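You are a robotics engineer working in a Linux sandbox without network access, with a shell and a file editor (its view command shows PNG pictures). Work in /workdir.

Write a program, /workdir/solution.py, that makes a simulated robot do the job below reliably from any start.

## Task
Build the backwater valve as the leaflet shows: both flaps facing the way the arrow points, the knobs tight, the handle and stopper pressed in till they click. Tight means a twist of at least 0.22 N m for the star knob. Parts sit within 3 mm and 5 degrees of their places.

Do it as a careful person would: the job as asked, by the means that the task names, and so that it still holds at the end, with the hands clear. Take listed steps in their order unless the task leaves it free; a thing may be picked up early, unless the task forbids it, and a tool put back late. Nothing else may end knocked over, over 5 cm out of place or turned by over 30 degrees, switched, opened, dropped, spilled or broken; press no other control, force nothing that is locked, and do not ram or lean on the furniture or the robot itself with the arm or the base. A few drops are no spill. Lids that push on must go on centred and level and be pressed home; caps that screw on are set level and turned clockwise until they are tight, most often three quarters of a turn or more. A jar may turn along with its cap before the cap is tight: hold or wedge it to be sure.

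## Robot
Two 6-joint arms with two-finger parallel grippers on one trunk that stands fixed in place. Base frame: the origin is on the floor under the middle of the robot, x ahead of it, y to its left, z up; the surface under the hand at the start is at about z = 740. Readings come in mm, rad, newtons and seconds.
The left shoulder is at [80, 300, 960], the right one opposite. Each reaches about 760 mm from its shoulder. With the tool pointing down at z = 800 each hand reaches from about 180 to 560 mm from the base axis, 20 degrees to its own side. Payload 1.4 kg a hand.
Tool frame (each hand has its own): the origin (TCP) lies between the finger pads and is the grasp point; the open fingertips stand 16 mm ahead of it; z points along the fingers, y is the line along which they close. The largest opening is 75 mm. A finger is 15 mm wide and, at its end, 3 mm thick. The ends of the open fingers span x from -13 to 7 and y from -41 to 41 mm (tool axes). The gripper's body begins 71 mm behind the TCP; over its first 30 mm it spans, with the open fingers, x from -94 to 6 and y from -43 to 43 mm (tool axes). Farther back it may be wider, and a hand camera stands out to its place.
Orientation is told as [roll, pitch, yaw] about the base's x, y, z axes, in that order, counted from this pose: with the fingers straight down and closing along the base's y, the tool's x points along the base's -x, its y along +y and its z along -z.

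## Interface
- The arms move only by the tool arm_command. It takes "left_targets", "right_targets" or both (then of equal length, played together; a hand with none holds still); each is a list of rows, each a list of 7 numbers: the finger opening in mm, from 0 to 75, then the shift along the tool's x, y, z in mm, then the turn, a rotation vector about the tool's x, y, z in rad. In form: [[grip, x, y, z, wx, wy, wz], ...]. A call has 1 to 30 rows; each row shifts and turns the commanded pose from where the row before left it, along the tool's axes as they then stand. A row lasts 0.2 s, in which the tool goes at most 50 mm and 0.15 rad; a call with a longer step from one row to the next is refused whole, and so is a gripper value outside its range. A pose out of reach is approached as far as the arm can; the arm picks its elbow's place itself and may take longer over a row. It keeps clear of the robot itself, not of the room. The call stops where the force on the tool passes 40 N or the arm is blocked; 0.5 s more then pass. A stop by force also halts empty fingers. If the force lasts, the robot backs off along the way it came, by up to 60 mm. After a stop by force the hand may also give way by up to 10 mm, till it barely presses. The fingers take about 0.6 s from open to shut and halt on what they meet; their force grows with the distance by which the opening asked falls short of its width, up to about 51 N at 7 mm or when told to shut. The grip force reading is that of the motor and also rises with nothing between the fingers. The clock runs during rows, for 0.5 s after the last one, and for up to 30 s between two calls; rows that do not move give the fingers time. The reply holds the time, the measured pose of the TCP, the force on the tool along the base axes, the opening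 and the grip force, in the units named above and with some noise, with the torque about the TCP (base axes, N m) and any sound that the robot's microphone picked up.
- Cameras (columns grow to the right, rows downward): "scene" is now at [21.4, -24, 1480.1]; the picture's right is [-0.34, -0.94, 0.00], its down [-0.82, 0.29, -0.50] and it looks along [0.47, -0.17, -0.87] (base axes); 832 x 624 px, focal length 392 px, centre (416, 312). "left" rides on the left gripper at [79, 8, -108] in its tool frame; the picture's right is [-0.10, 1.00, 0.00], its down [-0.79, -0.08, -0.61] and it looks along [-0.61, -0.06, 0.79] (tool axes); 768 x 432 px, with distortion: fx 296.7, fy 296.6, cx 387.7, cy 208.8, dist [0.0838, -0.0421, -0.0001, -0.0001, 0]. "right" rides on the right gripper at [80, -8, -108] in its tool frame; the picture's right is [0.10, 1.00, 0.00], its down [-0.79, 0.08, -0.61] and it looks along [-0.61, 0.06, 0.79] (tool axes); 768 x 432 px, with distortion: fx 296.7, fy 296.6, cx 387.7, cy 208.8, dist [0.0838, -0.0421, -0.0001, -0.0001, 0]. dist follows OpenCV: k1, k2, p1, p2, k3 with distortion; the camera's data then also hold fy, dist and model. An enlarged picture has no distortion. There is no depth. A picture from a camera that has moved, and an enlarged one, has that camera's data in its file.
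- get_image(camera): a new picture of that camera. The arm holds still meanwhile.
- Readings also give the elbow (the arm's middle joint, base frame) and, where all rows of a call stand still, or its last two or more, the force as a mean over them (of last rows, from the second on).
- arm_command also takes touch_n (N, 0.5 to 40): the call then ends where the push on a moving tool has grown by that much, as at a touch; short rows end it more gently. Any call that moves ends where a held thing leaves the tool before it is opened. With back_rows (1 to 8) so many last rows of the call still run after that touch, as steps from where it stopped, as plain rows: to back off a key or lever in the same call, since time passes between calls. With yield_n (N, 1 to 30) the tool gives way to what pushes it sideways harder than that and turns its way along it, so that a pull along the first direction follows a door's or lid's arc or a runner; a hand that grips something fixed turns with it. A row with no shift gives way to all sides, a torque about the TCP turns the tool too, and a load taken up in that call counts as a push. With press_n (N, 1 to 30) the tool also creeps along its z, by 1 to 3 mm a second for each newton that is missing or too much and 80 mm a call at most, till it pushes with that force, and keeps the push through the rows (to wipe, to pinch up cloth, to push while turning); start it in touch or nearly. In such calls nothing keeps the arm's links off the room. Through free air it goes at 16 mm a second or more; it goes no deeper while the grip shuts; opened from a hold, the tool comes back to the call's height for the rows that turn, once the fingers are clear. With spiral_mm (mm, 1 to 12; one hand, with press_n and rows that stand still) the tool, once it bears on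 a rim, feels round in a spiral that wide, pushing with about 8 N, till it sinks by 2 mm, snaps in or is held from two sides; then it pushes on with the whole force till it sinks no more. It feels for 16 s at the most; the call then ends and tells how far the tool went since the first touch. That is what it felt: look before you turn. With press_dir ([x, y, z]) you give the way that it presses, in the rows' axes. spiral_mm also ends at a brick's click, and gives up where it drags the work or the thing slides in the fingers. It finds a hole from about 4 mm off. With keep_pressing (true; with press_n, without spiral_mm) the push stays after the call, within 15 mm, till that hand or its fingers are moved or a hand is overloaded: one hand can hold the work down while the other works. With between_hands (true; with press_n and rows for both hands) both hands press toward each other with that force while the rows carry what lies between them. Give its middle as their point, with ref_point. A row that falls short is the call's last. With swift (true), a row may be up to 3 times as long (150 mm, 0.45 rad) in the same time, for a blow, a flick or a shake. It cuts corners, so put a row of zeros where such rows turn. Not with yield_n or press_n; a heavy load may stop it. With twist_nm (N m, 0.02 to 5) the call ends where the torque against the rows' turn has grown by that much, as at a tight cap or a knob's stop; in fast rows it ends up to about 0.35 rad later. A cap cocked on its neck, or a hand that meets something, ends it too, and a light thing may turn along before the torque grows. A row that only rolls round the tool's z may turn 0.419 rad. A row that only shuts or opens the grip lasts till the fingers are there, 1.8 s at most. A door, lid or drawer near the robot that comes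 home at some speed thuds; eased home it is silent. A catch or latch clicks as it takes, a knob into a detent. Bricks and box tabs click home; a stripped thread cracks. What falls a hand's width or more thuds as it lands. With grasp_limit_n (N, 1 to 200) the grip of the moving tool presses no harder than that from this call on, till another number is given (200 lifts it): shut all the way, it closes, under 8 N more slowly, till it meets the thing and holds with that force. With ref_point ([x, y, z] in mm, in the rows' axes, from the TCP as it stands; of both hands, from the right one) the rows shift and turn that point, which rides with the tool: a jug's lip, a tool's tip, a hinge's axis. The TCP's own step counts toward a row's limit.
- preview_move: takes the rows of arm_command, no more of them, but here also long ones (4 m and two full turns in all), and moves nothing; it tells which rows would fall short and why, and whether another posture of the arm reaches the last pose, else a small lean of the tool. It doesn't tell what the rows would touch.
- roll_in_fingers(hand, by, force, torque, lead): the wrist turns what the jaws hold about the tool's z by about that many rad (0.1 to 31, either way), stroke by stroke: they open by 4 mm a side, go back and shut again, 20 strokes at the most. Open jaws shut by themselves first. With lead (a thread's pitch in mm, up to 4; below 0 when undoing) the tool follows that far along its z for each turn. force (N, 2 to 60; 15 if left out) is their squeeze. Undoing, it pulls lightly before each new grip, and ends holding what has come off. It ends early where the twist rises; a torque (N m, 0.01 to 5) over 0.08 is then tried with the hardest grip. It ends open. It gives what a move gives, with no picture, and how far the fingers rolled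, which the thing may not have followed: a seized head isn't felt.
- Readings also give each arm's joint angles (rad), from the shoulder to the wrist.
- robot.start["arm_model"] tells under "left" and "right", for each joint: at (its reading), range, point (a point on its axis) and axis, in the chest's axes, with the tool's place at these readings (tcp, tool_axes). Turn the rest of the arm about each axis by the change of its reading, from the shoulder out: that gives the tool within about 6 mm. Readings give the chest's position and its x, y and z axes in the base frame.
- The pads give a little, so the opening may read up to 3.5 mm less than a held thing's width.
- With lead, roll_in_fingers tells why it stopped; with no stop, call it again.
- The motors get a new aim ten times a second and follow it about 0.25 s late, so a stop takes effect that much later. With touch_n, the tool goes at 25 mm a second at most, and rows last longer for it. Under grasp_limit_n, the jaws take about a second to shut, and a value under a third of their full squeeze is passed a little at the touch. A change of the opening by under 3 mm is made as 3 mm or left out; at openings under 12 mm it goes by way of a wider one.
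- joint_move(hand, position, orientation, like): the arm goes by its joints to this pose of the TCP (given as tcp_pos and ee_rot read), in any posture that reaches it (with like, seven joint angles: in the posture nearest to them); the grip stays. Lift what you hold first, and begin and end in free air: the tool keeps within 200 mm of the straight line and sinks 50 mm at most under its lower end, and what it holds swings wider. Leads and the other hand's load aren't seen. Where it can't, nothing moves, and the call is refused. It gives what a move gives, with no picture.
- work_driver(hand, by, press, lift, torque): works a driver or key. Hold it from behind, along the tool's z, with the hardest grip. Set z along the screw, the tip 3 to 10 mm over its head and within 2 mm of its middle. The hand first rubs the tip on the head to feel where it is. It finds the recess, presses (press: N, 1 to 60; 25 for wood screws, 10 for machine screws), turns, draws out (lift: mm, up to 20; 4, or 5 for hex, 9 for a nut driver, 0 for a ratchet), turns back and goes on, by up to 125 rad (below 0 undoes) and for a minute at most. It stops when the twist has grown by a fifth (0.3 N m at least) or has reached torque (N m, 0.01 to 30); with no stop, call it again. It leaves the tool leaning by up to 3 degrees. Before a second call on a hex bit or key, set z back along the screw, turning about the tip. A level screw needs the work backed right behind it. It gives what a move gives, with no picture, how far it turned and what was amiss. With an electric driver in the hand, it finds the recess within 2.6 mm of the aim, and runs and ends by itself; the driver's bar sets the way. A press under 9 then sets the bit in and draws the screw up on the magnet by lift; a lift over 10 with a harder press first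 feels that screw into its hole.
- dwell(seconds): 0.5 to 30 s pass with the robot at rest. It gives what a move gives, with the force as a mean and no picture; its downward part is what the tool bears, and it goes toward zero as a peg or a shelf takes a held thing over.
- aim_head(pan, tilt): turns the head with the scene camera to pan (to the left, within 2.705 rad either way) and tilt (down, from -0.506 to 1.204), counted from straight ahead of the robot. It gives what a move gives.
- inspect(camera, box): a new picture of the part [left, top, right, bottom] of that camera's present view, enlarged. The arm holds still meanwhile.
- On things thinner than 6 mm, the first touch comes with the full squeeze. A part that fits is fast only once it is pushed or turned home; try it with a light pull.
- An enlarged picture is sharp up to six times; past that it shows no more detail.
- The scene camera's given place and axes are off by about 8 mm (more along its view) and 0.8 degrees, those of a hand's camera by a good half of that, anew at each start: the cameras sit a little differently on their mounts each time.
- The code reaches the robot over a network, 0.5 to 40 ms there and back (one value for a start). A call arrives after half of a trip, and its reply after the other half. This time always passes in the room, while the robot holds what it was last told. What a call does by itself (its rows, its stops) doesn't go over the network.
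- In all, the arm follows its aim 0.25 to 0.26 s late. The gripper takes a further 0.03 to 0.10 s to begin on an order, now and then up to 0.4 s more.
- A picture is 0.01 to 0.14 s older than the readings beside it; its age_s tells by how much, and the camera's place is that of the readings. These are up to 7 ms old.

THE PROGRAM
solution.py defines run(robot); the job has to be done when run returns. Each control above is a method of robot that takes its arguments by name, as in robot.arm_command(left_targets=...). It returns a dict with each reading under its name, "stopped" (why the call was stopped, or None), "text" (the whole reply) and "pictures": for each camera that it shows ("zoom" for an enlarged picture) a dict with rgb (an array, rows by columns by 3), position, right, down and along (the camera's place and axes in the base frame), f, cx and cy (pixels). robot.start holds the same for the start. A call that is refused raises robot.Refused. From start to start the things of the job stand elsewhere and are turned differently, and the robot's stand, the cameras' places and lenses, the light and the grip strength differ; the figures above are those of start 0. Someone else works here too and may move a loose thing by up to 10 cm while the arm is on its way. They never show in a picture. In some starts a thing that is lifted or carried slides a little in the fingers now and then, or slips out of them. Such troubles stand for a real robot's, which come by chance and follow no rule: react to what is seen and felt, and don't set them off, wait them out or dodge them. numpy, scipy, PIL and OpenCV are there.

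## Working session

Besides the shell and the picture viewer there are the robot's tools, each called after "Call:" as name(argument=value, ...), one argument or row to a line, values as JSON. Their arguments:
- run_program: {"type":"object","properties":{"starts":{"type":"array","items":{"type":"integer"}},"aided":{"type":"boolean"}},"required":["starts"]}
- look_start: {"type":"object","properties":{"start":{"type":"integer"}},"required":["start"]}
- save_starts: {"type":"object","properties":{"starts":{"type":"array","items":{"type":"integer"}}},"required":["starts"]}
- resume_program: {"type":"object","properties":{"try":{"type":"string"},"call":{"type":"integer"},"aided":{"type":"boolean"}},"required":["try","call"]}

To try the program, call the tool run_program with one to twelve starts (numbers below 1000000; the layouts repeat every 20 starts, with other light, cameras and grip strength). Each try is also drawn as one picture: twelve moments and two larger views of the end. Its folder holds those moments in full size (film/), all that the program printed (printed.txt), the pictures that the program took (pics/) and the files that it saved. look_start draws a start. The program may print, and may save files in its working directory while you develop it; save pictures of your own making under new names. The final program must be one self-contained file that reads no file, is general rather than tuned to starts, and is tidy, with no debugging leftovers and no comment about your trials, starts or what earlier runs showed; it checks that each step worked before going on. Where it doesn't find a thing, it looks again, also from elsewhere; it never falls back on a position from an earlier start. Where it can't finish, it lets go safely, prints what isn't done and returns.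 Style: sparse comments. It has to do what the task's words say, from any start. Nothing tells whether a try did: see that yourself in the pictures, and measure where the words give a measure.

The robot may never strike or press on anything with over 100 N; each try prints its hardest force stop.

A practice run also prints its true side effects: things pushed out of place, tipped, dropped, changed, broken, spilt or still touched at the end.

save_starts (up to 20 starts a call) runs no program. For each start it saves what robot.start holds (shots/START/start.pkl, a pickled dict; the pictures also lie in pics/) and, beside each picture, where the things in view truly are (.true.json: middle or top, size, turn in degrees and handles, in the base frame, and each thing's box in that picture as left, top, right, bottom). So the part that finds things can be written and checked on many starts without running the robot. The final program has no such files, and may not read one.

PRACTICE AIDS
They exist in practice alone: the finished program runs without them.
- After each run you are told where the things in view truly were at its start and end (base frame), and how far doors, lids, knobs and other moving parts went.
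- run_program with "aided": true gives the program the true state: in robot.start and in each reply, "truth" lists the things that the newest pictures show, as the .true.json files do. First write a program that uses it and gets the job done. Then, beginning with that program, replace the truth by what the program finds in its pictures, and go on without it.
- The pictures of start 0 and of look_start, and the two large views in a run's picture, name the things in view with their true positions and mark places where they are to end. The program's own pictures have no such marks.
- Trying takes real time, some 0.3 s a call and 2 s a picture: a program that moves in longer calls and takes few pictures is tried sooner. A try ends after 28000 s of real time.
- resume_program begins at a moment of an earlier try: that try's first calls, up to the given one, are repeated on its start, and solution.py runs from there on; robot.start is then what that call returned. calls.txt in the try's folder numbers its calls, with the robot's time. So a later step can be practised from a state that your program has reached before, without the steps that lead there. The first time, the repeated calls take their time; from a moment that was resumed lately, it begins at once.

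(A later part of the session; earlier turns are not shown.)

```bash
cd /workdir && cat src/plan.py; cat tmp/plantest.py; cat b.sh build.sh tmp/e22.py
```

```text
# ---------------------------------------------------------------- grips and how to chain them

Grip = collections.namedtuple("Grip", "T width opening cost")
Kind = collections.namedtuple("Kind", "grips lift middle spare spin", defaults=(10, 0))
EXTRA_LEG = 2.0
MEETING_ROOM = ((300, -200, 980), (520, 200, 1150))


def pinch(tip, R, width, cost=0.0, spare=14.0):
    """The grip that has the fingertips at this point of a thing."""
    return Grip(pose(vec(*tip) - 14 * R[:, 2], R), width, min(OPEN, width + spare), cost)


def tip_drop(lean):
    return 2 * math.cos(lean) + 6.5 * abs(math.sin(lean))


def angles(first, last, step):
    return np.radians(np.arange(first, last + 0.1, step))


def gate_grips():
    for yaw, lean in itertools.product((0, math.pi), angles(-90, 90, 7.5)):
        for depth, cost in ((7, 0.0), (1, 0.5))[:1 + (abs(lean) > 1)]:
            tip = rz(yaw) @ vec(depth * math.sin(lean), 0, 118.5 + tip_drop(lean))
            yield pinch(tip, tool_axes(yaw, lean), 44, cost)
    for yaw, lean in itertools.product((-math.pi / 2, math.pi / 2), angles(-60, 75, 15)):
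        yield pinch(rz(yaw) @ vec(10 * math.sin(lean), 0, 111.5 + tip_drop(lean)), tool_axes(yaw, lean), 14)
    for y, z, off, flip in itertools.product((-41, 41), (22, 97), angles(-45, 45, 7.5), (0, math.pi)):
        inward = math.atan2(-math.copysign(1, y), math.copysign(1, z - 60))
        yield pinch((0, y, z), tool_axes(math.pi / 2, inward + off) @ rz(flip), 6, 0.4, 20)


def gasket_grips():
    for lean, flip, side in itertools.product(angles(0, 45, 7.5), (0, math.pi), (-1, 1)):
        z = tip_drop(lean) - 5.5
        for y in (-40, -20, 0, 20, 40):
            yield pinch((96 * side, y, z), tool_axes(math.pi / 2 + flip, lean), 28, (y / 50) ** 2, 12)
        for x in (-30, 0, 30):
            yield pinch((x, 77 * side, z), tool_axes(flip, lean), 26, (x / 50) ** 2, 12)


def lid_grips():
    for lean, flip, y in itertools.product(angles(-15, 52.5, 7.5), (0, math.pi), (-20, 0)):
        tip = vec(BAR, 0, 12 + tip_drop(lean)) + rz(flip) @ vec(0, y + 14 * math.sin(lean), 0)
        yield pinch(tip, tool_axes(math.pi / 2 + flip, lean), 14, abs(y) / 30, 20)
    for lean, yaw in itertools.product(angles(0, 45, 15), angles(0, 345, 15)):
        yield pinch((TEST, 0, 10.5 + tip_drop(lean)), tool_axes(yaw, lean), 36, 3.0)
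        yield pinch((LOCK, 0, 10.5 + tip_drop(lean)), tool_axes(yaw, lean), 23, 3.5)


def knob_grips():
    for lean, yaw in itertools.product(angles(-15, 52.5, 7.5), angles(0, 354, 6)):
        across = LOBE_AT * np.sin(np.arange(5) * FIFTH - yaw)
        tip = rz(yaw) @ vec(4 * math.sin(lean) - 4 * math.cos(lean), (across.max() + across.min()) / 2, 6 + tip_drop(lean))
        askew = abs(wrap(yaw - math.pi / 2, FIFTH / 2)) > 0.05
        yield pinch(tip, tool_axes(yaw, lean), np.ptp(across) + 2 * LOBE, 0.3 * askew + 0.2 * abs(lean))


def handle_grips():
    for lean, flip in itertools.product(angles(-180, 172.5, 7.5), (0, math.pi)):
        R = tool_axes(math.pi / 2 + flip, lean)
        for depth in (7, 3, 0):
            yield pinch(vec(0, 0, 48.5) + R @ vec(1, 0, depth), R, 56, (7 - depth) / 8, 12)
        yield pinch(vec(0, 0, 15) + R @ vec(1, 0, 5), R, 11, 1.0)


def stopper_grips():
    for lean, yaw in itertools.product(angles(-15, 52.5, 7.5), angles(0, 345, 15)):
        yield pinch((0, 0, 16.5 + tip_drop(lean)), tool_axes(yaw, lean), 26, spare=18)


@functools.lru_cache(None)
def kind_of(shape):
    """How a shape is handled: its grips, the lift that frees it, its middle, the spare opening, and how it may spin in a grip."""
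    kind = {GATE: Kind(gate_grips, 50, 62 * UP), GASKET: Kind(gasket_grips, 25, 0 * UP), LID: Kind(lid_grips, 25, 5 * UP),
            KNOB: Kind(knob_grips, 30, 15 * UP, 17, 0.12), HANDLE: Kind(handle_grips, 35, 40 * UP), STOPPER: Kind(stopper_grips, 35, 16 * UP)}[shape]

    def free(grip):
        openings = (grip.opening, grip.width + 7)[:1 + (shape is HANDLE)]
        return all(shape.clearance(apply(grip.T, hand_shape("left", round(opening)).cloud)) > 1.2 + 2 * k for k, opening in enumerate(openings))

    return kind._replace(grips=list(filter(free, kind.grips())))


def backed(T, by=BACK_OFF, up=1.0):
    """Tool poses drawn back along the fingers, and up."""
    way = up * UP - T[..., :3, 2]
    return shifted(T, way * by / np.linalg.norm(way, axis=-1, keepdims=True))


def lift_off(arm, thing, T, way, obstacles):
    """The shift that lifts a gripped thing, and the room for it: straight up, or else the way the hand came."""
    for shift in kind_of(thing.shape).lift * np.array([UP, way])[:1 + (way[2] > 0.6 and thing.shape is not GATE)]:
        room = min(arm.room_at(shifted(T, share * shift), obstacles, 50) for share in (0.5, 1))
        if room > 2:
            break
    return shift, room


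def strain(margin):
    return np.where(margin > 0.035, 1.5 * np.clip(1 - margin / 0.35, 0, 1) ** 3, np.inf)


class Planner:
    """Finds the holds that take a thing to a goal: one, or more by way of the bench or from hand to hand.

    A hold is a number that stands for an arm and a grip. A goal is a cost and the poses that the thing passes through."""

    def __init__(self, cell, thing, goals):
        self.cell, self.thing, self.goals, self.kind = cell, thing, goals, kind_of(thing.shape)
        self.holder = next((arm for arm in cell.arms if arm.held is thing), None)
        self.grips = list(self.kind.grips)
        if self.holder:
            self.grips.append(self.holder.hold._replace(T=inv(self.holder.grasp)))
        self.G = np.array([g.T for g in self.grips])
        self.slack = 0.045 * (np.arange(len(self.G)) == len(self.kind.grips))  # a hold that is had already is not given up lightly
        self.obstacles = cell.obstacles(without=[thing])
        self.cost = np.tile([g.cost for g in self.grips], 2)
        self.put = np.array([cost + self.strains(np.array(poses)).max(0) for cost, poses in goals])
        self.places = [thing.T]
        self.rest = self.resting(self.places)
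        self.swap, self.checked = None, {}

    def hold(self, h):
        return self.cell.arms[h // len(self.grips)], self.grips[h % len(self.grips)]

    def strains(self, poses, change=lambda T: T, slack=0.0):
        parts = [change(poses[k:k + 200, None] @ self.G) for k in range(0, len(poses), 200)]
        return np.hstack([np.concatenate([strain(arm.margins(T) + slack + self.slack) for T in parts]) for arm in self.cell.arms])

    def resting(self, places):
        poses = np.array(places)
        corners = np.concatenate(hand_shape("left", OPEN).corners)
        lowest = np.array([(poses[:, 2] @ G @ np.c_[corners, np.ones(len(corners))].T).min(1) for G in self.G]).T
        cost = np.maximum.reduce([self.strains(poses), np.minimum(self.strains(poses, backed, 0.02) / 2, 1.0),
                                  self.strains(poses, lambda T: shifted(T, self.kind.lift * UP), 0.03) / 2])
        return np.where(np.tile(lowest, 2) > TABLE + 2, cost, np.inf)

    def add_bench(self):
        self.places += self.cell.free_places(self.thing)
        self.rest = np.r_[self.rest[:1], self.resting(self.places)[1:]]

    def add_air(self):
        rng, n = np.random.default_rng(1), len(self.grips)
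        self.air = np.array([pose(p - R @ self.kind.middle, R) for p, R in
                             zip(rng.uniform(*MEETING_ROOM, (5000, 3)), Rotation.random(5000, rng).as_matrix())])
        pull = np.cross(self.kind.middle - self.G[:, :3, 3], self.air[:, None, 2, :3])
        twist = np.abs((pull * self.G[:, :3, 1]).sum(2)) / 60
        self.aloft = np.maximum(self.strains(self.air), self.strains(self.air, lambda T: backed(T, 60, 0))) + np.tile(twist ** 2, 2)
        like = np.exp(-8 * self.aloft)
        pairs = -np.log(like[:, :n].T @ like[:, n:] + 1e-300) / 8
        self.swap = np.full((2 * n, 2 * n), np.inf)
        self.swap[:n, n:] = np.where(pairs < 20, np.maximum(pairs, 0), np.inf)
        self.swap[n:, :n] = self.swap[:n, n:].T

    # ---- checks, made only for the steps that a chain would use

    def room_to_take(self, h, P):
        arm, grip = self.hold(h)
        T = P @ grip.T
        room = arm.room_at(T, self.obstacles, grip.opening)
        if room > 2:
            way, out = arm.way_out(T, self.obstacles + [(self.thing.shape, P)], grip.opening)
            room = min(room, out, lift_off(arm, self.thing, T, way, self.obstacles)[1])
        return room

    def room_to_put(self, h, k):
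        arm, grip = self.hold(h)
        tools = [P @ grip.T for P in self.goals[k][1]]
        return min(arm.room_at(T, self.obstacles, grip.width + self.kind.spare - 2) for T in tools + [backed(tools[-1], 40)])

    def room_between(self, a, b):
        (giver, g), (taker, t) = self.hold(a), self.hold(b)
        pairs = [(g.T, g.width, backed(t.T, d, 0), t.opening) for d in (0, 30)]
        pairs += [(backed(g.T, d, 0), g.width + 8, t.T, t.width) for d in (0, 30)]
        room = 60.0
        for A, wide_a, B, wide_b in pairs:
            if room > 4:
                room = min(room, giver.shape(wide_a).clearance(apply(inv(A) @ B, taker.shape(wide_b).cloud), within=15))
        return min(room, *(self.thing.shape.clearance(apply(backed(x.T, d, 0), taker.shape(x.opening).cloud)) + 3
                           for x in (g, t) for d in (15, 35))) if room > 4 else room

    def meeting(self, a, b):
        (giver, g), (taker, t) = self.hold(a), self.hold(b)
        cost = self.aloft[:, a] + self.aloft[:, b]
        for k in np.argsort(cost)[:12]:
            P = self.air[k]
            load = apply(inv(g.T), self.thing.shape.cloud)
            if np.isfinite(cost[k]) and giver.room_at(P @ g.T, self.obstacles, g.opening, load) > 30:
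                links = giver.bodies(giver.joints_for(P @ g.T)[0])[1:]
                if min(taker.room_at(backed(P @ t.T, d, 0), self.obstacles + links, t.opening) for d in (0, 60)) > 20:
                    return P

    def passes(self, step):
        """Checks a step; one that fails is struck out, and one with little room costs more."""
        if step not in self.checked:
            what, h, k = step
            table, at = {"place": (self.rest, (k, h)), "put": (self.put, (k, h)), "pass": (self.swap, (h, k))}[what]
            room = (self.room_to_take(h, self.places[k]) if what == "place" else
                    self.room_to_put(h, k) if what == "put" else self.room_between(h, k) - 2)
            self.checked[step] = self.meeting(h, k) if what == "pass" and room > 2 else room
            extra = np.inf if room <= 2 or self.checked[step] is None else max(0.0, 0.1 * (5 - room))
            table[at] += extra
            return extra == 0
        return True

    # ---- search

    def chain(self):
        direct = self.put.min(0)
        value, by_bench, by_air = self.cost + direct, np.full(len(direct), np.inf), np.full(len(direct), np.inf)
        for _ in range(3 if len(self.places) > 1 or self.swap is not None else 0):
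            if len(self.places) > 1:
                onward = (self.rest[1:] + value).min(1)
                by_bench = (self.rest[1:] + onward[:, None]).min(0) + EXTRA_LEG
            if self.swap is not None:
                by_air = (self.swap + value).min(1) + 1.5 * EXTRA_LEG
            value = self.cost + np.minimum.reduce([direct, by_bench, by_air])
        if self.holder:
            h = (self.cell.arms.index(self.holder) + 1) * len(self.grips) - 1
            total, steps = value[h], []
        else:
            h = int(np.argmin(self.rest[0] + value))
            total, steps = self.rest[0, h] + value[h], [("place", h, 0)]
        while np.isfinite(total) and len(steps) < 12:
            way = np.argmin([direct[h], by_bench[h], by_air[h]])
            if way == 0:
                return total, steps + [("put", h, int(np.argmin(self.put[:, h])))]
            if way == 1:
                k = 1 + int(np.argmin(self.rest[1:, h] + onward))
                after = int(np.argmin(self.rest[k] + value))
                steps += [("place", h, k), ("place", after, k)]
            else:
                after = int(np.argmin(self.swap[h] + value))
                steps.append(("pass", h, after))
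            h = after
        return np.inf, None

    def best(self):
        for _ in range(2500):
            total, steps = self.chain()
            if steps is None or all([self.passes(step) for step in steps]):
                return total, steps
        return np.inf, None

    def solve(self, direct=False):
        """Steps: ("take", arm, grip), ("lay", pose), ("pass", pose, arm, grip) and at last ("put", goal's poses)."""
        total, steps = self.best()
        for widen, bound in ((self.add_bench, 1.5 * EXTRA_LEG), (self.add_air, 4 * EXTRA_LEG)):
            if total > bound and not direct:
                widen()
                total, steps = self.best()
        if steps is None:
            raise Trouble(f"no way found to bring the {self.thing.name} to its place")
        self.total, holding, plan = total, bool(self.holder), []
        for step in steps:
            what, h, k = step
            if what == "place":
                plan.append(("lay", self.places[k]) if holding else ("take", *self.hold(h)))
                holding = not holding
            else:
                plan.append(("put", self.goals[k][1]) if what == "put" else ("pass", self.checked[step], *self.hold(k)))
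        return plan
import os,sys;os.environ['MODS']='geo vis parts hand arm sur plan act job'
exec(open('/workdir/dv.py').read());exec(open('/workdir/tmp/lay.py').read().replace('from geo import *','').replace('def P(','def P_(').replace('K={','K_={'))
class RB: start=pickle.load(open('/workdir/shots/2/start.pkl','rb'))
HID={4:(-54,194),13:(-57,-131),15:(-62,147)}
def cell(i):
    c=Job(RB);L=LAY[i];c.body=c.things['body']=Thing('body',BODY,L['body']);c.top=(L['body']@pose((0,110,-150)),vec(640,370))
    for n,m,s,z in (('steel flap gate','steel gate',GATE,750),('black flap gate','black gate',GATE,750),('backwater valve lid','lid',LID,740),('lid gasket','gasket',GASKET,756),('lever block','block',BLOCK,740),('test stopper','stopper',STOPPER,740)):
        if n in L: c.things[m]=Thing(m,s,P_(L[n][0],z))
    for g in ('steel gate','black gate'): c.things[g].T=c.things[g].T@pose((-4,0,0))
    c.things['rest']=Thing('rest',REST,shifted(c.things['gasket'].T,-16*UP));c.things['rack']=Thing('rack',RACK,c.things['steel gate'].T@pose((-35,0,-10)))
    c.things['leaflet']=Thing('leaflet',LEAFLET,c.at(*{0:(383,289),13:(278,293),15:(298,300),4:(289,298)}.get(i,(300,300)),-150,-.2))
    Ks=[P_(t,740) for t in L['star knob']]+([c.at(*HID[i],-150)] if i in HID else [])
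    for k,T in enumerate(sorted(Ks,key=lambda T:-(inv(c.body.T)@T)[1,3])): c.things[f'knob {k+1}']=Thing(f'knob {k+1}',KNOB,T)
    if i==0: c.things['stopper']=Thing('stopper',STOPPER,c.at(383,-124,-150))
    t=L['locking handle'][0];Rr=rz(rad(t['yaw']))@rx(rad(t['tilt']));c.things['handle']=Thing('handle',HANDLE,pose(vec(*t['centre'])-Rr@vec(0,0,29),Rr))
    return c
def desc(p):
    def g(a,x):
        z=x.T[:3,2];return f"{a.name[0].upper()}w{x.width:.0f}({np.round(apply(x.T,(0,0,14))).astype(int).tolist()} {deg(math.acos(-z[2])):.0f})".replace(', ',',')
    o=[]
    for s in p:
        o.append(g(s[1],s[2]) if s[0]=='take' else f"lay{np.round(s[1][:2,3])}" if s[0]=='lay' else f"PASS t{deg(tilt_of(s[1])):.0f} "+g(s[2],s[3]) if s[0]=='pass' else 'put%.0f'%(s[1][-1][2,3]-890))
    return ' '.join(o)
def goals(c,name):
    at=c.at
    if 'gate' in name:
        x=SLOTS[name[0]=='b'];return [((e-FLOOR)/40,[at(x,0,z) for z in (22,8,e)]) for e in np.arange(FLOOR, -85, 10.5)]
    if name=='gasket': return [(0,[at(0,0,z,a) for z in (42,25,8.5)]) for a in (0,math.pi)]
    if name=='lid': return [(0,[at(0,0,z) for z in (42,25,3)])]
    if name=='handle': return [(0,[at(LOCK,0,z,a) for z in (43,27,-9)]) for a in (0,math.pi)]
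    if name=='stopper': return [(0,[at(TEST,0,z,a) for z in (43,27,10.5)]) for a in angles(0,345,15)]
    x,y=STUDS[int(name[-1])-1];return [(0,[at(x,y,z,a-t) for z,t in ((40,0),(24,0),(12,0),(11,FIFTH/2),(11,FIFTH))]) for a in angles(0,348,12)]
if __name__=='__main__':
  only=sys.argv[2].split(',') if len(sys.argv)>2 else None
  for i in (map(int,sys.argv[1].split(',')) if sys.argv[1]!='all' else LAY):
    c=cell(i);print('--',i)
    for n in ['steel gate','black gate','gasket','lid']+KNOBS+['handle','stopper']:
        if n not in c.things: continue
        G=goals(c,n);t0=time.time()
        if not only or any(o in n for o in only):
            try: pl=Planner(c,c.things[n],G);p=pl.solve();print(f'  {n:10} {pl.total:.1f} {time.time()-t0:.1f}s',desc(p),flush=True)
            except Trouble as e: print(f'  {n:10} FAIL {time.time()-t0:.1f}s pick',np.isfinite(pl.rest[0]).sum(),'put',np.isfinite(pl.put.min(0)).sum(),flush=True)
        c.things[n].T=G[0][1][-1]
        if n=='gasket': c.things[n].T=c.body.T
#!/bin/bash
# dev build; optional extra file
/workdir/build.sh "geo vis parts hand arm sur plan act job dev" $1
#!/bin/bash
# build.sh "mods" [extra file]
cd /workdir; : > solution.py
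for m in $1; do cat src/$m.py >> solution.py; done
[ -n "$2" ] && cat $2 >> solution.py
python3 -m py_compile solution.py && wc -l solution.py

def run(robot): resume(robot, '/workdir/runs/019_start2/state_290.pkl', KNOBS[1:])
```

```bash
cd /workdir && cat src/sur.py src/dev.py
```

```text
# ---------------------------------------------------------------- finding things

NEEDED = [name for name in SORTS if name not in ("leaflet", "block")]


def padded(view, mm):
    """The view with what stands in its way made larger."""
    view = copy.copy(view)
    view.blocks = {name: (shape, T, grow + mm) for name, (shape, T, grow) in view.blocks.items()}
    return view


def right_way_round(sort, fit, view):
    """The fit, or the same turned end for end, whichever shows the sort's marks better."""
    if sort.marks is None:
        return fit
    axis = UP if tilt_of(fit.T) < 0.1 and sort is GATE_SORT else fit.T[:3, 2]
    fits = [fit_edges(sort.shape, turned(fit.T, rot(a * axis), fit.T[:3, 3]), [view], AT_REST, 5, spacing=3) for a in (0, math.pi)]
    return max(fits, key=lambda f: f.support + fit_edges(sort.marks, f.T, [view], [0.5] * 3 + [0.003] * 3, 3, spacing=3).support)


def brightness(shape, T, view):
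    W = apply(T, shape.cloud)
    u, v = view.project(W[view.sees(W)]).astype(int).T
    return np.median(view.rgb[v, u].max(1)) if len(u) else 64


def coloured(sort, T, view, share):
    return sort.colour == "other" or view.share(sort.shape, T, sort.colour)[1] > share


class Bench(Cell):
    def __init__(self, robot):
        super().__init__(robot)
        self.body = self.top = self.unseen = None

    def missing(self, names=SORTS):
        return [name for name in names if name not in self.things]

    def margin(self, P):
        """How far points lie inside the bench's edge."""
        if self.top is None:
            return np.full(np.shape(P)[:-1], np.inf)
        T, half = self.top
        return (half - np.abs(apply(inv(T), P)[..., :2])).min(-1)

    def guesses(self, sort, view):
        """Fits of the sort to the patches of its colour that nothing known explains, the best first."""
        seen = view.whole(padded(view, 3).floor(TABLE)[1])
        level, size = apply(sort.rests[0][0], sum(sort.shape.bounds) / 2)[2], np.ptp(sort.shape.bounds, axis=0).max() / 2
        fits = []
        for pixels in patches(view.colour(sort.colour) & seen & view.whole(self.margin(view.floor(level)[0]) > 15)):
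            W = view.on_plane(pixels, level)
            centre, extent = (W.min(0) + W.max(0)) / 2, np.ptp(W, axis=0).max() / 2
            if 0.15 < len(pixels) / view.pixels(centre, 1.0) ** 2 / sort.area < 6 and np.linalg.norm(centre[:2]) < 1300:
                fits += sweep(sort.shape, sort.rests, view, seen, centre, min(abs(extent - size) + 0.5 * size + 5, 220), 4)[:1]
        return sorted((fit for fit in fits if fit.support > 0.3), key=lambda fit: -fit.support)

    def confirm(self, name, sort, camera, guess):
        """Takes a close look at a guess; returns the thing if it is there."""
        thing = Thing(name, sort.shape, guess.T)
        view = camera.look(thing.corners(), 25)
        fits = sweep(sort.shape, sort.rests, view, view.whole(view.floor(TABLE)[1]), thing.middle(), 10)
        fits.append(fit_edges(sort.shape, guess.T, [view], AT_REST, 12, thing.middle(), spacing=3))
        fit = right_way_round(sort, max(fits, key=lambda f: f.support), view)
        thing.T, thing.view, points = fit.T, view, apply(fit.T, sort.shape.cloud)
        clash = any(t.shape.clearance(apply(inv(t.T), points)) < -3 for t in self.things.values() if t.shape not in (RACK, REST))
        if fit.support > sort.support and fit.count > 40 and view.sees(points).mean() > 0.3 and coloured(sort, fit.T, view, 0.5) and not clash:
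            return thing

    def review(self, view, names):
        """Forgets the things that should show in this view and don't."""
        for thing in [self.things[name] for name in names if name in self.things]:
            rest = view.without(thing.name)
            if padded(rest, 3).share(thing.shape, thing.T, "other")[0] > 0.6:
                fit = find_edges(thing.shape, thing.T, [rest], [4, 4, 1, 0.005, 0.005, 0.04], spacing=3)
                if fit.support < 0.4 or not coloured(SORTS[thing.name], fit.T, rest, 0.45):
                    del self.things[thing.name]

    def scan(self, camera, doubted=()):
        """Looks for whatever is missing with this camera, from where it is."""
        view, barren = camera.look(), []
        self.review(view, doubted)
        new_gate = self.missing(GATES)
        for name in self.missing():
            view.blocks, sort = self.blocks(camera.name), SORTS[name]
            for guess in [] if any(sort is s for s in barren) else self.guesses(sort, view)[:3]:
                thing = self.confirm(name, sort, camera, guess)
                if thing:
                    self.things[name] = thing
                    break
            else:
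                barren.append(sort)
        if new_gate and all(name in self.things and self.things[name].view for name in GATES):
            self.tell_gates_apart()
        self.add_stands()
        view.blocks = self.blocks(camera.name)
        self.unseen = self.unseen[~padded(view, 12).sees(self.unseen) | ~view.inside(view.project(self.unseen), 20)]
        for thing in self.things.values():
            self.unseen = self.unseen[thing.shape.distance(apply(inv(thing.T), self.unseen)) > 15]

    def tell_gates_apart(self):
        """Judges each gate again, with the other known to stand in the way; the lighter one is the steel one."""
        gates, found = [self.things[name] for name in GATES], []
        for gate, other in (gates, gates[::-1]):
            view = gate.view.without(*GATES)
            view.blocks[other.name] = (GATE, other.T, 0.5)
            T = right_way_round(GATE_SORT, Fit(gate.T), view).T
            found.append((brightness(GATE, T, view), T, gate.view))
        for gate, (_, T, view) in zip(gates, sorted(found, key=lambda f: -f[0])):
            gate.T, gate.view = T, view

    def add_stands(self):
        """The rack and the gasket's rest are known by what stands in them."""
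        def stands(name, level):
            return name in self.things and abs(self.things[name].T[2, 3] - TABLE - level) < 5 and tilt_of(self.things[name].T) < 0.1

        gates = [self.things[name] for name in GATES if stands(name, 10)]
        if len(gates) == 2:
            self.things["rack"] = Thing("rack", RACK, pose((*(gates[0].T + gates[1].T)[:2, 3] / 2, TABLE), rz(yaw_of(gates[0].T))))
        if stands("gasket", 16):
            self.things["rest"] = Thing("rest", REST, shifted(self.things["gasket"].T, -16 * UP))

    def forget_views(self):
        T, half = self.top
        cells = apply(T, [(x, y, 12) for x, y in itertools.product(*(np.arange(25 - h, h - 20, 25) for h in half))])
        self.unseen = cells[np.min([np.linalg.norm((cells - arm.kin.base)[:, :2], axis=1) for arm in self.arms], 0) < 780]

    def uncover(self):
        """Swings an arm, high up, out of the head's way to what it has not seen; tells whether that was worth it."""
        def gain(arm, q):
            view = self.head.sight()
            view.blocks.update(arm.blocks(q))
            return padded(view, 12).sees(self.unseen).sum()

        options = [(arm, arm.folded(outward, forward)) for arm in self.arms for outward in (-0.1, 0.4, 0.9, 1.4, 1.9) for forward in (0, 0.7)]
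        arm, q = max(options, key=lambda option: gain(*option))
        if gain(arm, q) < 8:
            return False
        arm.travel(q, 50)
        self.scan(self.head)
        return True

    def peer(self):
        """Looks with a hand's camera where no camera has seen the bench yet; tells whether there was such a view."""
        options = []
        for target in self.rng.permutation(self.unseen)[:10]:
            for arm in (arm for arm in self.arms if not arm.held):
                for q in itertools.islice(self.viewpoints(arm, target, (260, 420), (0.6, 1), self.obstacles(arm), 55, 600), 4):
                    view = arm.sight(arm.place(q) @ arm.mount)
                    view.blocks[arm.name] = (arm.shape(camera=False), arm.place(q), 1.5)
                    near = np.linalg.norm(self.unseen - view.T[:3, 3], axis=1) < 520
                    options.append(((padded(view, 12).sees(self.unseen) & view.inside(view.project(self.unseen), 30) & near).sum(), arm, q))
        gain, arm, q = max(options, key=lambda option: option[0], default=(0, None, None))
        if gain:
            arm.travel(q, 50)
            self.scan(arm)
        return gain > 0

    def search(self, names, by_hand=True):
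        for look, tries in ((self.uncover, 3), (self.peer, 8 * by_hand)):
            for _ in range(tries):
                if not self.missing(names) or not look():
                    break
        self.park()

    def park(self):
        for arm in self.arms:
            arm.retire()

    def free_places(self, thing):
        """Poses in which the thing may be laid down on the bench, within reach."""
        (T, half), obstacles, found = self.top, self.obstacles(without=[thing]), []
        for u in self.rng.uniform(-1, 1, (4000 * (thing.shape not in (GATE, GASKET)), 3)):
            P = pose(apply(T, (*(u[:2] * half), -TABLE)), rz(math.pi * u[2])) @ SORTS[thing.name].rests[0][0]
            if min(math.dist(P[:2, 3], arm.kin.base[:2]) for arm in self.arms) < 620 and len(found) < 500:
                points = apply(P, thing.shape.cloud)
                if self.margin(points).min() > 25 and all(shape.clearance(apply(inv(O), points)) > 18 for shape, O in obstacles):
                    found.append(P)
        return found

    # ---- the first looks

    def stow(self):
        for arm in self.arms:
            T = arm.place()
            tilt = rot(0.3 * np.cross(unit((T[:3, 3] - arm.kin.base) * (1, 1, 0)), UP))
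            arm.glide(shifted(turned(T, tilt, T[:3, 3]), 130 * UP), 120)
            arm.travel(arm.folded(-arm.q[0] * arm.kin.sign))
            arm.retire()

    def find_body(self):
        """Finds the bolted body, and corrects the head's camera so that the body is level at its height."""
        pan, tilt = self.head.home
        for outward, (more_pan, more_tilt) in itertools.product((1.2, 1.9, 0.2), ((0, 0), (0.6, -0.1), (-0.6, -0.1))):
            for arm in self.arms:
                if abs(arm.q[0] - arm.folded(outward)[0]) > 0.1:
                    arm.travel(arm.folded(outward))
            self.head.turn(pan + more_pan, tilt + more_tilt)
            wide = self.head.look()
            for guess in self.guesses(BODY_SORT, wide)[:2]:
                view = self.head.look(apply(guess.T, np.concatenate(BODY.corners)), 25)
                fit = right_way_round(BODY_SORT, find_edges(BODY, guess.T, [view], [8, 8, 10, 0.015, 0.015, 0.03]), view)
                fit = fit_edges(BODY, fit.T, [view], [30, 30, 30, 0.03, 0.03, 0.1], 8, spacing=3)
                if fit.support > BODY_SORT.support and fit.count > 200:
                    level = turned(np.eye(4), rot(np.cross(fit.T[:3, 2], UP)), view.T[:3, 3])
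                    level[2, 3] += FLANGE - (level @ fit.T)[2, 3]
                    self.head.fix, wide.T = inv(self.head.given) @ level @ view.T, level @ wide.T
                    self.body = self.things["body"] = Thing("body", BODY, pose((level @ fit.T)[:3, 3], rz(yaw_of(level @ fit.T))))
                    return self.measure_bench(wide)
        raise Trouble("the valve body was not found")

    def measure_bench(self, view):
        pieces = [view.on_plane(pixels, TABLE)[:, :2] for pixels in patches(view.colour("wood") & view.whole(view.floor(TABLE)[1]), 7)]
        pieces = [P for P in pieces if len(P) > 300 and np.linalg.norm(P - self.body.T[:2, 3], axis=1).min() < 520]
        if not pieces:
            raise Trouble("the bench was not made out")
        middle, size, turn = cv2.minAreaRect(np.concatenate(pieces).astype(np.float32))
        self.top = pose((*middle, TABLE), rz(rad(turn))), vec(*size) / 2

    def survey(self):
        self.stow()
        self.find_body()
        self.forget_views()
        self.scan(self.head)
        self.search(SORTS, by_hand=False)
        for arm in self.arms:
            self.calibrate(arm)
            arm.retire()
        self.search(SORTS)
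        if self.missing(NEEDED):
            raise Trouble("not found: " + ", ".join(self.missing(NEEDED)))

    # ---- getting the arms right

    def viewpoints(self, arm, target, distances, slopes, obstacles, room=55.0, tries=4000):
        """Postures from which the hand's camera looks down on the target, at these distances (mm) and slopes."""
        heading = math.atan2(*(target - arm.kin.base)[1::-1])
        for u in self.rng.uniform(-1, 1, (tries, 6)):
            R = tool_axes(heading + 1.7 * u[0], 0.45 + 0.9 * u[1], u[2])
            ray = unit(arm.mount[:3, :3] @ vec(0.45 * u[3], -0.34 + 0.12 * u[4], 1))
            if slopes[0] < -(R @ ray)[2] < slopes[1]:
                q, margin = arm.joints_for(pose(target - R @ (arm.mount[:3, 3] + ray * np.interp(u[5], (-1, 1), distances)), R))
                if margin > 0.12 and arm.room(q, obstacles) > room:
                    yield q

    def near_views(self, arm, target, nearest, slope, obstacles, room, count):
        """So many viewpoints: from close by, and from farther off if there are too few of those."""
        found = []
        for k in range(3):
            distances = (nearest + 150 * k, nearest + 150 * (k + 1))
            found += itertools.islice(self.viewpoints(arm, target, distances, (slope * 0.75 ** k, 1), obstacles, room), count - len(found))
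            if len(found) > count / 2:
                break
        return found

    def body_views(self, arm, count):
        """Postures, as different as can be, from which the hand's camera sees the body."""
        found = self.near_views(arm, apply(self.body.T, (0, 0, -30)), 265, 0.45, self.obstacles(arm), 55, 80)
        chosen = [min(found, key=lambda q: abs(q[4]) + abs(q[5]))] if found else []
        while len(chosen) < min(count, len(found)):
            chosen.append(max(found, key=lambda q: min(np.linalg.norm((q - c) * vec(1, 1.5, 1.5, 1, 1, 0.6)) for c in chosen)))
        tour = chosen[:1]
        for _ in chosen[1:]:
            tour.append(min((q for q in chosen if not any(q is t for t in tour)), key=lambda q: np.abs(q - tour[-1]).max()))
        return tour

    def sight_body(self, arm, view, doubt):
        """Corrects the arm's errors by how the body shows in its view."""
        view, T = view.without("body"), self.body.T
        loose = doubt * vec(1, 1, 1, 0.004, 0.004, 0.004)
        fit = find_edges(BODY, T, [view], loose, arm.place()[:3, 3], 5)
        if fit.support > 0.4 and fit.count > 100:
            fit = fit_edges(BODY, fit.T, [view], 3 * loose, 5, arm.place()[:3, 3], spacing=4)
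            arm.learn(T, fit)

    def sight_fingers(self, arm, view):
        """Corrects the camera's place on the hand by how the open fingers show; tells whether they did."""
        view = view.without(*view.blocks)
        view.T = arm.mount
        fit = find_edges(finger_outline(), np.eye(4), [view], [4, 4, 4, 0.002, 0.002, 0.002], spacing=3)
        if fit.support > 0.7:
            arm.mount = arm.mount_prior = shifted(arm.mount, TIPS - apply(fit.T, TIPS))
            arm.mount_sizes[:3] = 0.5
        return fit.support > 0.7

    def calibrate(self, arm):
        fingers = False
        for q in self.body_views(arm, 8):
            arm.travel(q, 50)
            fingers = fingers or self.sight_fingers(arm, arm.look(apply(arm.place(), finger_outline().corners[0]), 6))
            known = len(arm.sightings)
            view = arm.look(self.body.corners(), 40 if known < 2 else 10)
            self.sight_body(arm, view, 12 if known < 1 else 7 if known < 3 else 4)
        if len(arm.sightings) < 4:
            raise Trouble(f"the {arm.name} hand's camera does not make out the body")


# ================================================================ DEV ONLY
import pickle, os, sys, time, traceback
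np.set_printoptions(precision=2, suppress=True, linewidth=220)
DEV = dict(calls=0, depth=0, t0=time.time(), cpu=time.process_time(), sim=0, cell=None, truth={}, text='', file=None, pics=0)
def log(*a):
    if DEV['file'] is None: DEV['file'] = open('log.txt', 'a')
    print(f"{DEV['calls']:4d} {DEV['sim']:5.0f}s", '  ' * DEV['depth'] + ' '.join(str(x) for x in a), file=DEV['file'], flush=True)
def fmt(x): return np.r_[x[:3], np.degrees(x[3:])]
def name_of(o): return next((n for n, v in globals().items() if v is o), 'shape')
def local(T):
    c = DEV['cell']
    return T if c is None or c.body is None else inv(c.body.T) @ T
def brief(o):
    if isinstance(o, (Thing, Camera)): return o.name
    if isinstance(o, np.ndarray) and o.shape == (4, 4):
        T = local(o); return f"<{T[0,3]:.1f},{T[1,3]:.1f},{T[2,3]:.1f} y{deg(yaw_of(T)):.0f} t{deg(tilt_of(T)):.0f}>"
    if isinstance(o, np.ndarray): return str(o.round(2)) if o.size < 8 else '[..]'
    if type(o).__name__ == 'Grip': return f"w{o.width:.0f}({np.round(apply(o.T,(0,0,14))).astype(int).tolist()} {deg(math.acos(max(-1, min(1, -o.T[2,2])))):.0f})".replace(', ', ',')
    if type(o).__name__ == 'Sort': return name_of(o.shape)
    if isinstance(o, Fit): return f"fit{o.support:.2f}/{o.count}"
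    if isinstance(o, (float, np.floating)): return f'{o:.2f}'
    if isinstance(o, (list, tuple)): return '(' + ' '.join(map(brief, o[:8])) + ')'
    if isinstance(o, (str, int, bool, np.bool_, np.integer)) or o is None: return str(o)[:90]
    return '.'
def overlay(name, view, items, sp=4):
    im = view.rgb.copy()
    for k, (s, T) in enumerate(items):
        if s.lines:
            for u, v in view.edges_of(s, T, sp)[1]: im[int(round(v)), int(round(u))] = [(0, 255, 0), (0, 255, 255), (255, 0, 255)][k % 3]
    cv2.imwrite(f"{name}.jpg", im[..., ::-1], [cv2.IMWRITE_JPEG_QUALITY, 90])
class Pk(pickle.Pickler):
    def persistent_id(s, o):
        if o is s.robot: return 'robot'
        if isinstance(o, (Shape, type)) or type(o).__name__ == 'Sort':
            for n, v in globals().items():
                if v is o: return n
class Un(pickle.Unpickler):
    def persistent_load(s, n): return s.robot if n == 'robot' else globals()[n]
def dump(path, o):
    with open(path, 'wb') as f:
        p = Pk(f); p.robot = DEV['cell'].robot; p.dump(o)
def checkpoint(tag):
    dump(f"state_{DEV['calls']}.pkl", DEV['cell']); log(f"=== CHECKPOINT {tag} real {time.time() - DEV['t0']:.0f}s cpu {time.process_time() - DEV['cpu']:.0f}s pics {DEV['pics']}")
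def restore(robot, path):
    u = Un(open(path, 'rb')); u.robot = robot; DEV['cell'] = u.load(); DEV['calls'] = int(path.split('_')[-1][:-4])
    return DEV['cell']
def noted(path):
    u = Un(open(path, 'rb')); u.robot = None; d = u.load(); v = d['view']; rgb = cv2.imdecode(v.rgb, 1)
    d['view'] = View(dict(rgb=rgb, f=v.f, cx=v.c[0] + .5, cy=v.c[1] + .5), v.T); d['view'].blocks = v.blocks; d['view'].free = d['view'].free & (rgb.max(2) > 0)
    return d
def note(tag, view, shape, fit, **kw):
    overlay(f"o{DEV['calls']:04d}_{tag}", view, [(shape, fit.T)])
    v = copy.copy(view); v.tone = v.free = None; v.maps = {}; v.rgb = cv2.imencode('.png', view.rgb)[1]
    dump(f"n{DEV['calls']:04d}_{tag}.pkl", dict(view=v, shape=shape, fit=fit, **kw))
def traced(cls, name, after=None, quiet=False):
    if cls is None or not hasattr(cls, name): return
    inner = getattr(cls, name)
    def outer(self, *a, **kw):
        head = f"{getattr(self, 'name', '')[:1].upper()} {name} {' '.join(map(brief, a))} {' '.join(k + '=' + brief(v) for k, v in kw.items())}".strip()
        if not quiet: log(head)
        DEV['depth'] += 1; t = time.process_time()
        try: r = inner(self, *a, **kw)
        except Trouble as e:
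            log('TROUBLE in', name, ':', e); raise
        finally: DEV['depth'] -= 1
        t = time.process_time() - t
        if quiet or r is not None or after: log(head if quiet else '`' + name, '->', brief(r), after(self, r, *a) if after else '', f'cpu {t:.1f}' if t > 1.5 else '')
        return r
    setattr(cls, name, outer)
def status(arm, *_):
    return f"| at {apply(local(arm.place()), (0, 0, 0)).round(1)} lag {(arm.read[:3, 3] - arm.aim[:3, 3]).round(1)} open {arm.opening} F {arm.force.round(0)} Tq {arm.torque}"
_call = Cell.call
def dev_call(self, tool, **kw):
    DEV['calls'] += 1; DEV['cell'] = self; DEV['pics'] += tool in ('inspect', 'get_image')
    robot = self.robot
    class Spy:
        Refused = robot.Refused
        def __getattr__(s, n):
            def f(**k):
                r = getattr(robot, n)(**k); DEV['sim'] = r.get('time_s', DEV['sim']); DEV['text'] = r['text']
                t = r.get('truth') or []
                if t: DEV['truth'] = t.get('things', []) if isinstance(t, dict) else t
                if r.get('stopped'): log('   STOPPED', r['stopped'][:200])
                for line in r['text'].split('\n'):
                    if any(w in line.lower() for w in ('heard', 'out of reach', 'fell short', 'left the')): log('   TEXT', line[:200])
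                return r
            return f
    self.robot = Spy()
    try: return _call(self, tool, **kw)
    finally: self.robot = robot
Cell.call = dev_call
_find_edges = find_edges
def find_edges(shape, T, views, loose, centre=None, *a, **kw):
    fit = _find_edges(shape, T, views, loose, centre, *a, **kw)
    if DEV['cell'] is not None:
        tag = sys._getframe(1).f_code.co_name
        log(f"~ {tag} {name_of(shape)} sup {fit.support:.2f} n {fit.count} moved", fmt(twist_between(T, fit.T, fit.centre)).round(1))
        note(tag + '_' + name_of(shape), views[0], shape, fit, prior=T, loose=loose)
    return fit
_round = right_way_round
def right_way_round(sort, fit, view):
    f = _round(sort, fit, view)
    log(f"~ way {name_of(sort.shape)} sup {f.support:.2f} n {f.count} share", np.round(view.share(sort.shape, f.T, sort.colour), 2), brief(f.T))
    note('way_' + name_of(sort.shape), view, sort.shape, f)
    return f
def true_check(c):
    for t in c.things.values():
        if t.name in SORTS: log('  thing', t.name, brief(t.T), t.middle().round(1), f'yaw {deg(yaw_of(t.T)):.1f}', getattr(t, 'tone', ''))
    log('  body', c.body.T[:3, 3].round(1), f'{deg(yaw_of(c.body.T)):.2f}')
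for n in ('travel', 'glide', 'settle', 'fingers'): traced(Arm, n, status, True)
for n in ('guesses',): traced(Bench, n, None, True)
for n in ('confirm', 'scan', 'uncover', 'peer', 'search', 'stow', 'find_body', 'review'): traced(Bench, n)
traced(Bench, 'calibrate', lambda c, r, arm: f"errors {np.degrees(arm.errors[:6]).round(1)} {arm.errors[18:21].round(1)} n {len(arm.sightings)}")
traced(Bench, 'survey', lambda c, r: (true_check(c), checkpoint('survey')) and '')
for n in ('grab', 'take', 'lay', 'hand_over', 'line_up', 'put', 'leave', 'clear_off', 'post_watcher', 'locate', 'examine', 'screw', 'press', 'work_in', 'lower', 'start_thread', 'set_down', 'hold_in_place', 'recover', 'give_up'): traced(globals().get('Job'), n)
traced(globals().get('Job'), 'spot', None, True)
def true_at(c, thing):
    """Truth against the believed middle, corrected by the survey's offset (aided runs only)."""
    key = {'steel gate': 'steel flap', 'black gate': 'black flap', 'lid': 'valve lid', 'gasket': 'lid gasket', 'stopper': 'stopper', 'handle': 'handle'}.get(thing.name, 'star knob')
    ts = [t for t in DEV['truth'] if key in t['name']]
    if not ts: return ''
    t = min(ts, key=lambda t: math.dist(t['centre'], thing.middle()))
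    return f"true {t['centre']} y{t['yaw']} t{t.get('tilt')}"
traced(globals().get('Job'), 'gauge', lambda c, r, arm, lead, w: f"{brief(arm.held.T)} lead {apply(local(arm.held.T), lead).round(1).tolist()} {true_at(c, arm.held)}")
traced(globals().get('Job'), 'clasp', lambda c, r, arm, *a: status(arm), True)
if 'Job' in globals():
    _solve = Planner.solve
    def solve(self, **kw):
        t = time.process_time()
        try: plan = _solve(self, **kw)
        except Trouble:
            log('NO PLAN', self.thing.name, brief(self.thing.T), 'pick', np.isfinite(self.rest[0]).sum(), 'put', np.isfinite(self.put.min(0)).sum()); raise
        log(f'PLAN {self.thing.name} {self.total:.1f} cpu {time.process_time() - t:.1f}:', ' '.join(brief(s) if s[0] != 'put' else 'put ' + brief(s[1][2 % len(s[1])]) for s in plan)); return plan
    Planner.solve = solve
    _persist = Job.persist
    def persist(self, step, *a, **kw):
        if a: log('=== STEP', a[0])
        r = _persist(self, step, *a, **kw)
        if a:
            self.done.append(a[0]); checkpoint(a[0] + ' done'); self.done.pop()
        return r
    Job.persist = persist
    _send = Arm.send
    def send(self, aims, grips=None, **kw):
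        r = _send(self, aims, grips, **kw)
        if 'twist_nm' in kw or sys._getframe(1).f_code.co_name in ('press', 'work_in'): log('send', {k: v for k, v in kw.items() if k != 'press_dir'}, status(self))
        return r
    Arm.send = send
    _run = run
    def run(robot):
        try: _run(robot)
        except Exception: log(traceback.format_exc()); print(traceback.format_exc()[-600:]); checkpoint('crash')
        print('calls', DEV['calls'], 'pics', DEV['pics'], 'real', round(time.time() - DEV['t0']))
    def resume(robot, path, skip=()):
        global Job
        job = restore(robot, path); job.clicked = set(job.clicked); job.done += list(skip)
        try:
            for name, step, *arguments in job.steps():
                if name not in job.done:
                    job.persist(step, name, *arguments); job.done.append(name)
            print('built')
        except Trouble as why: print('Stopped', why); job.give_up()
        except Exception: log(traceback.format_exc()); print(traceback.format_exc()[-600:]); checkpoint('crash')
```

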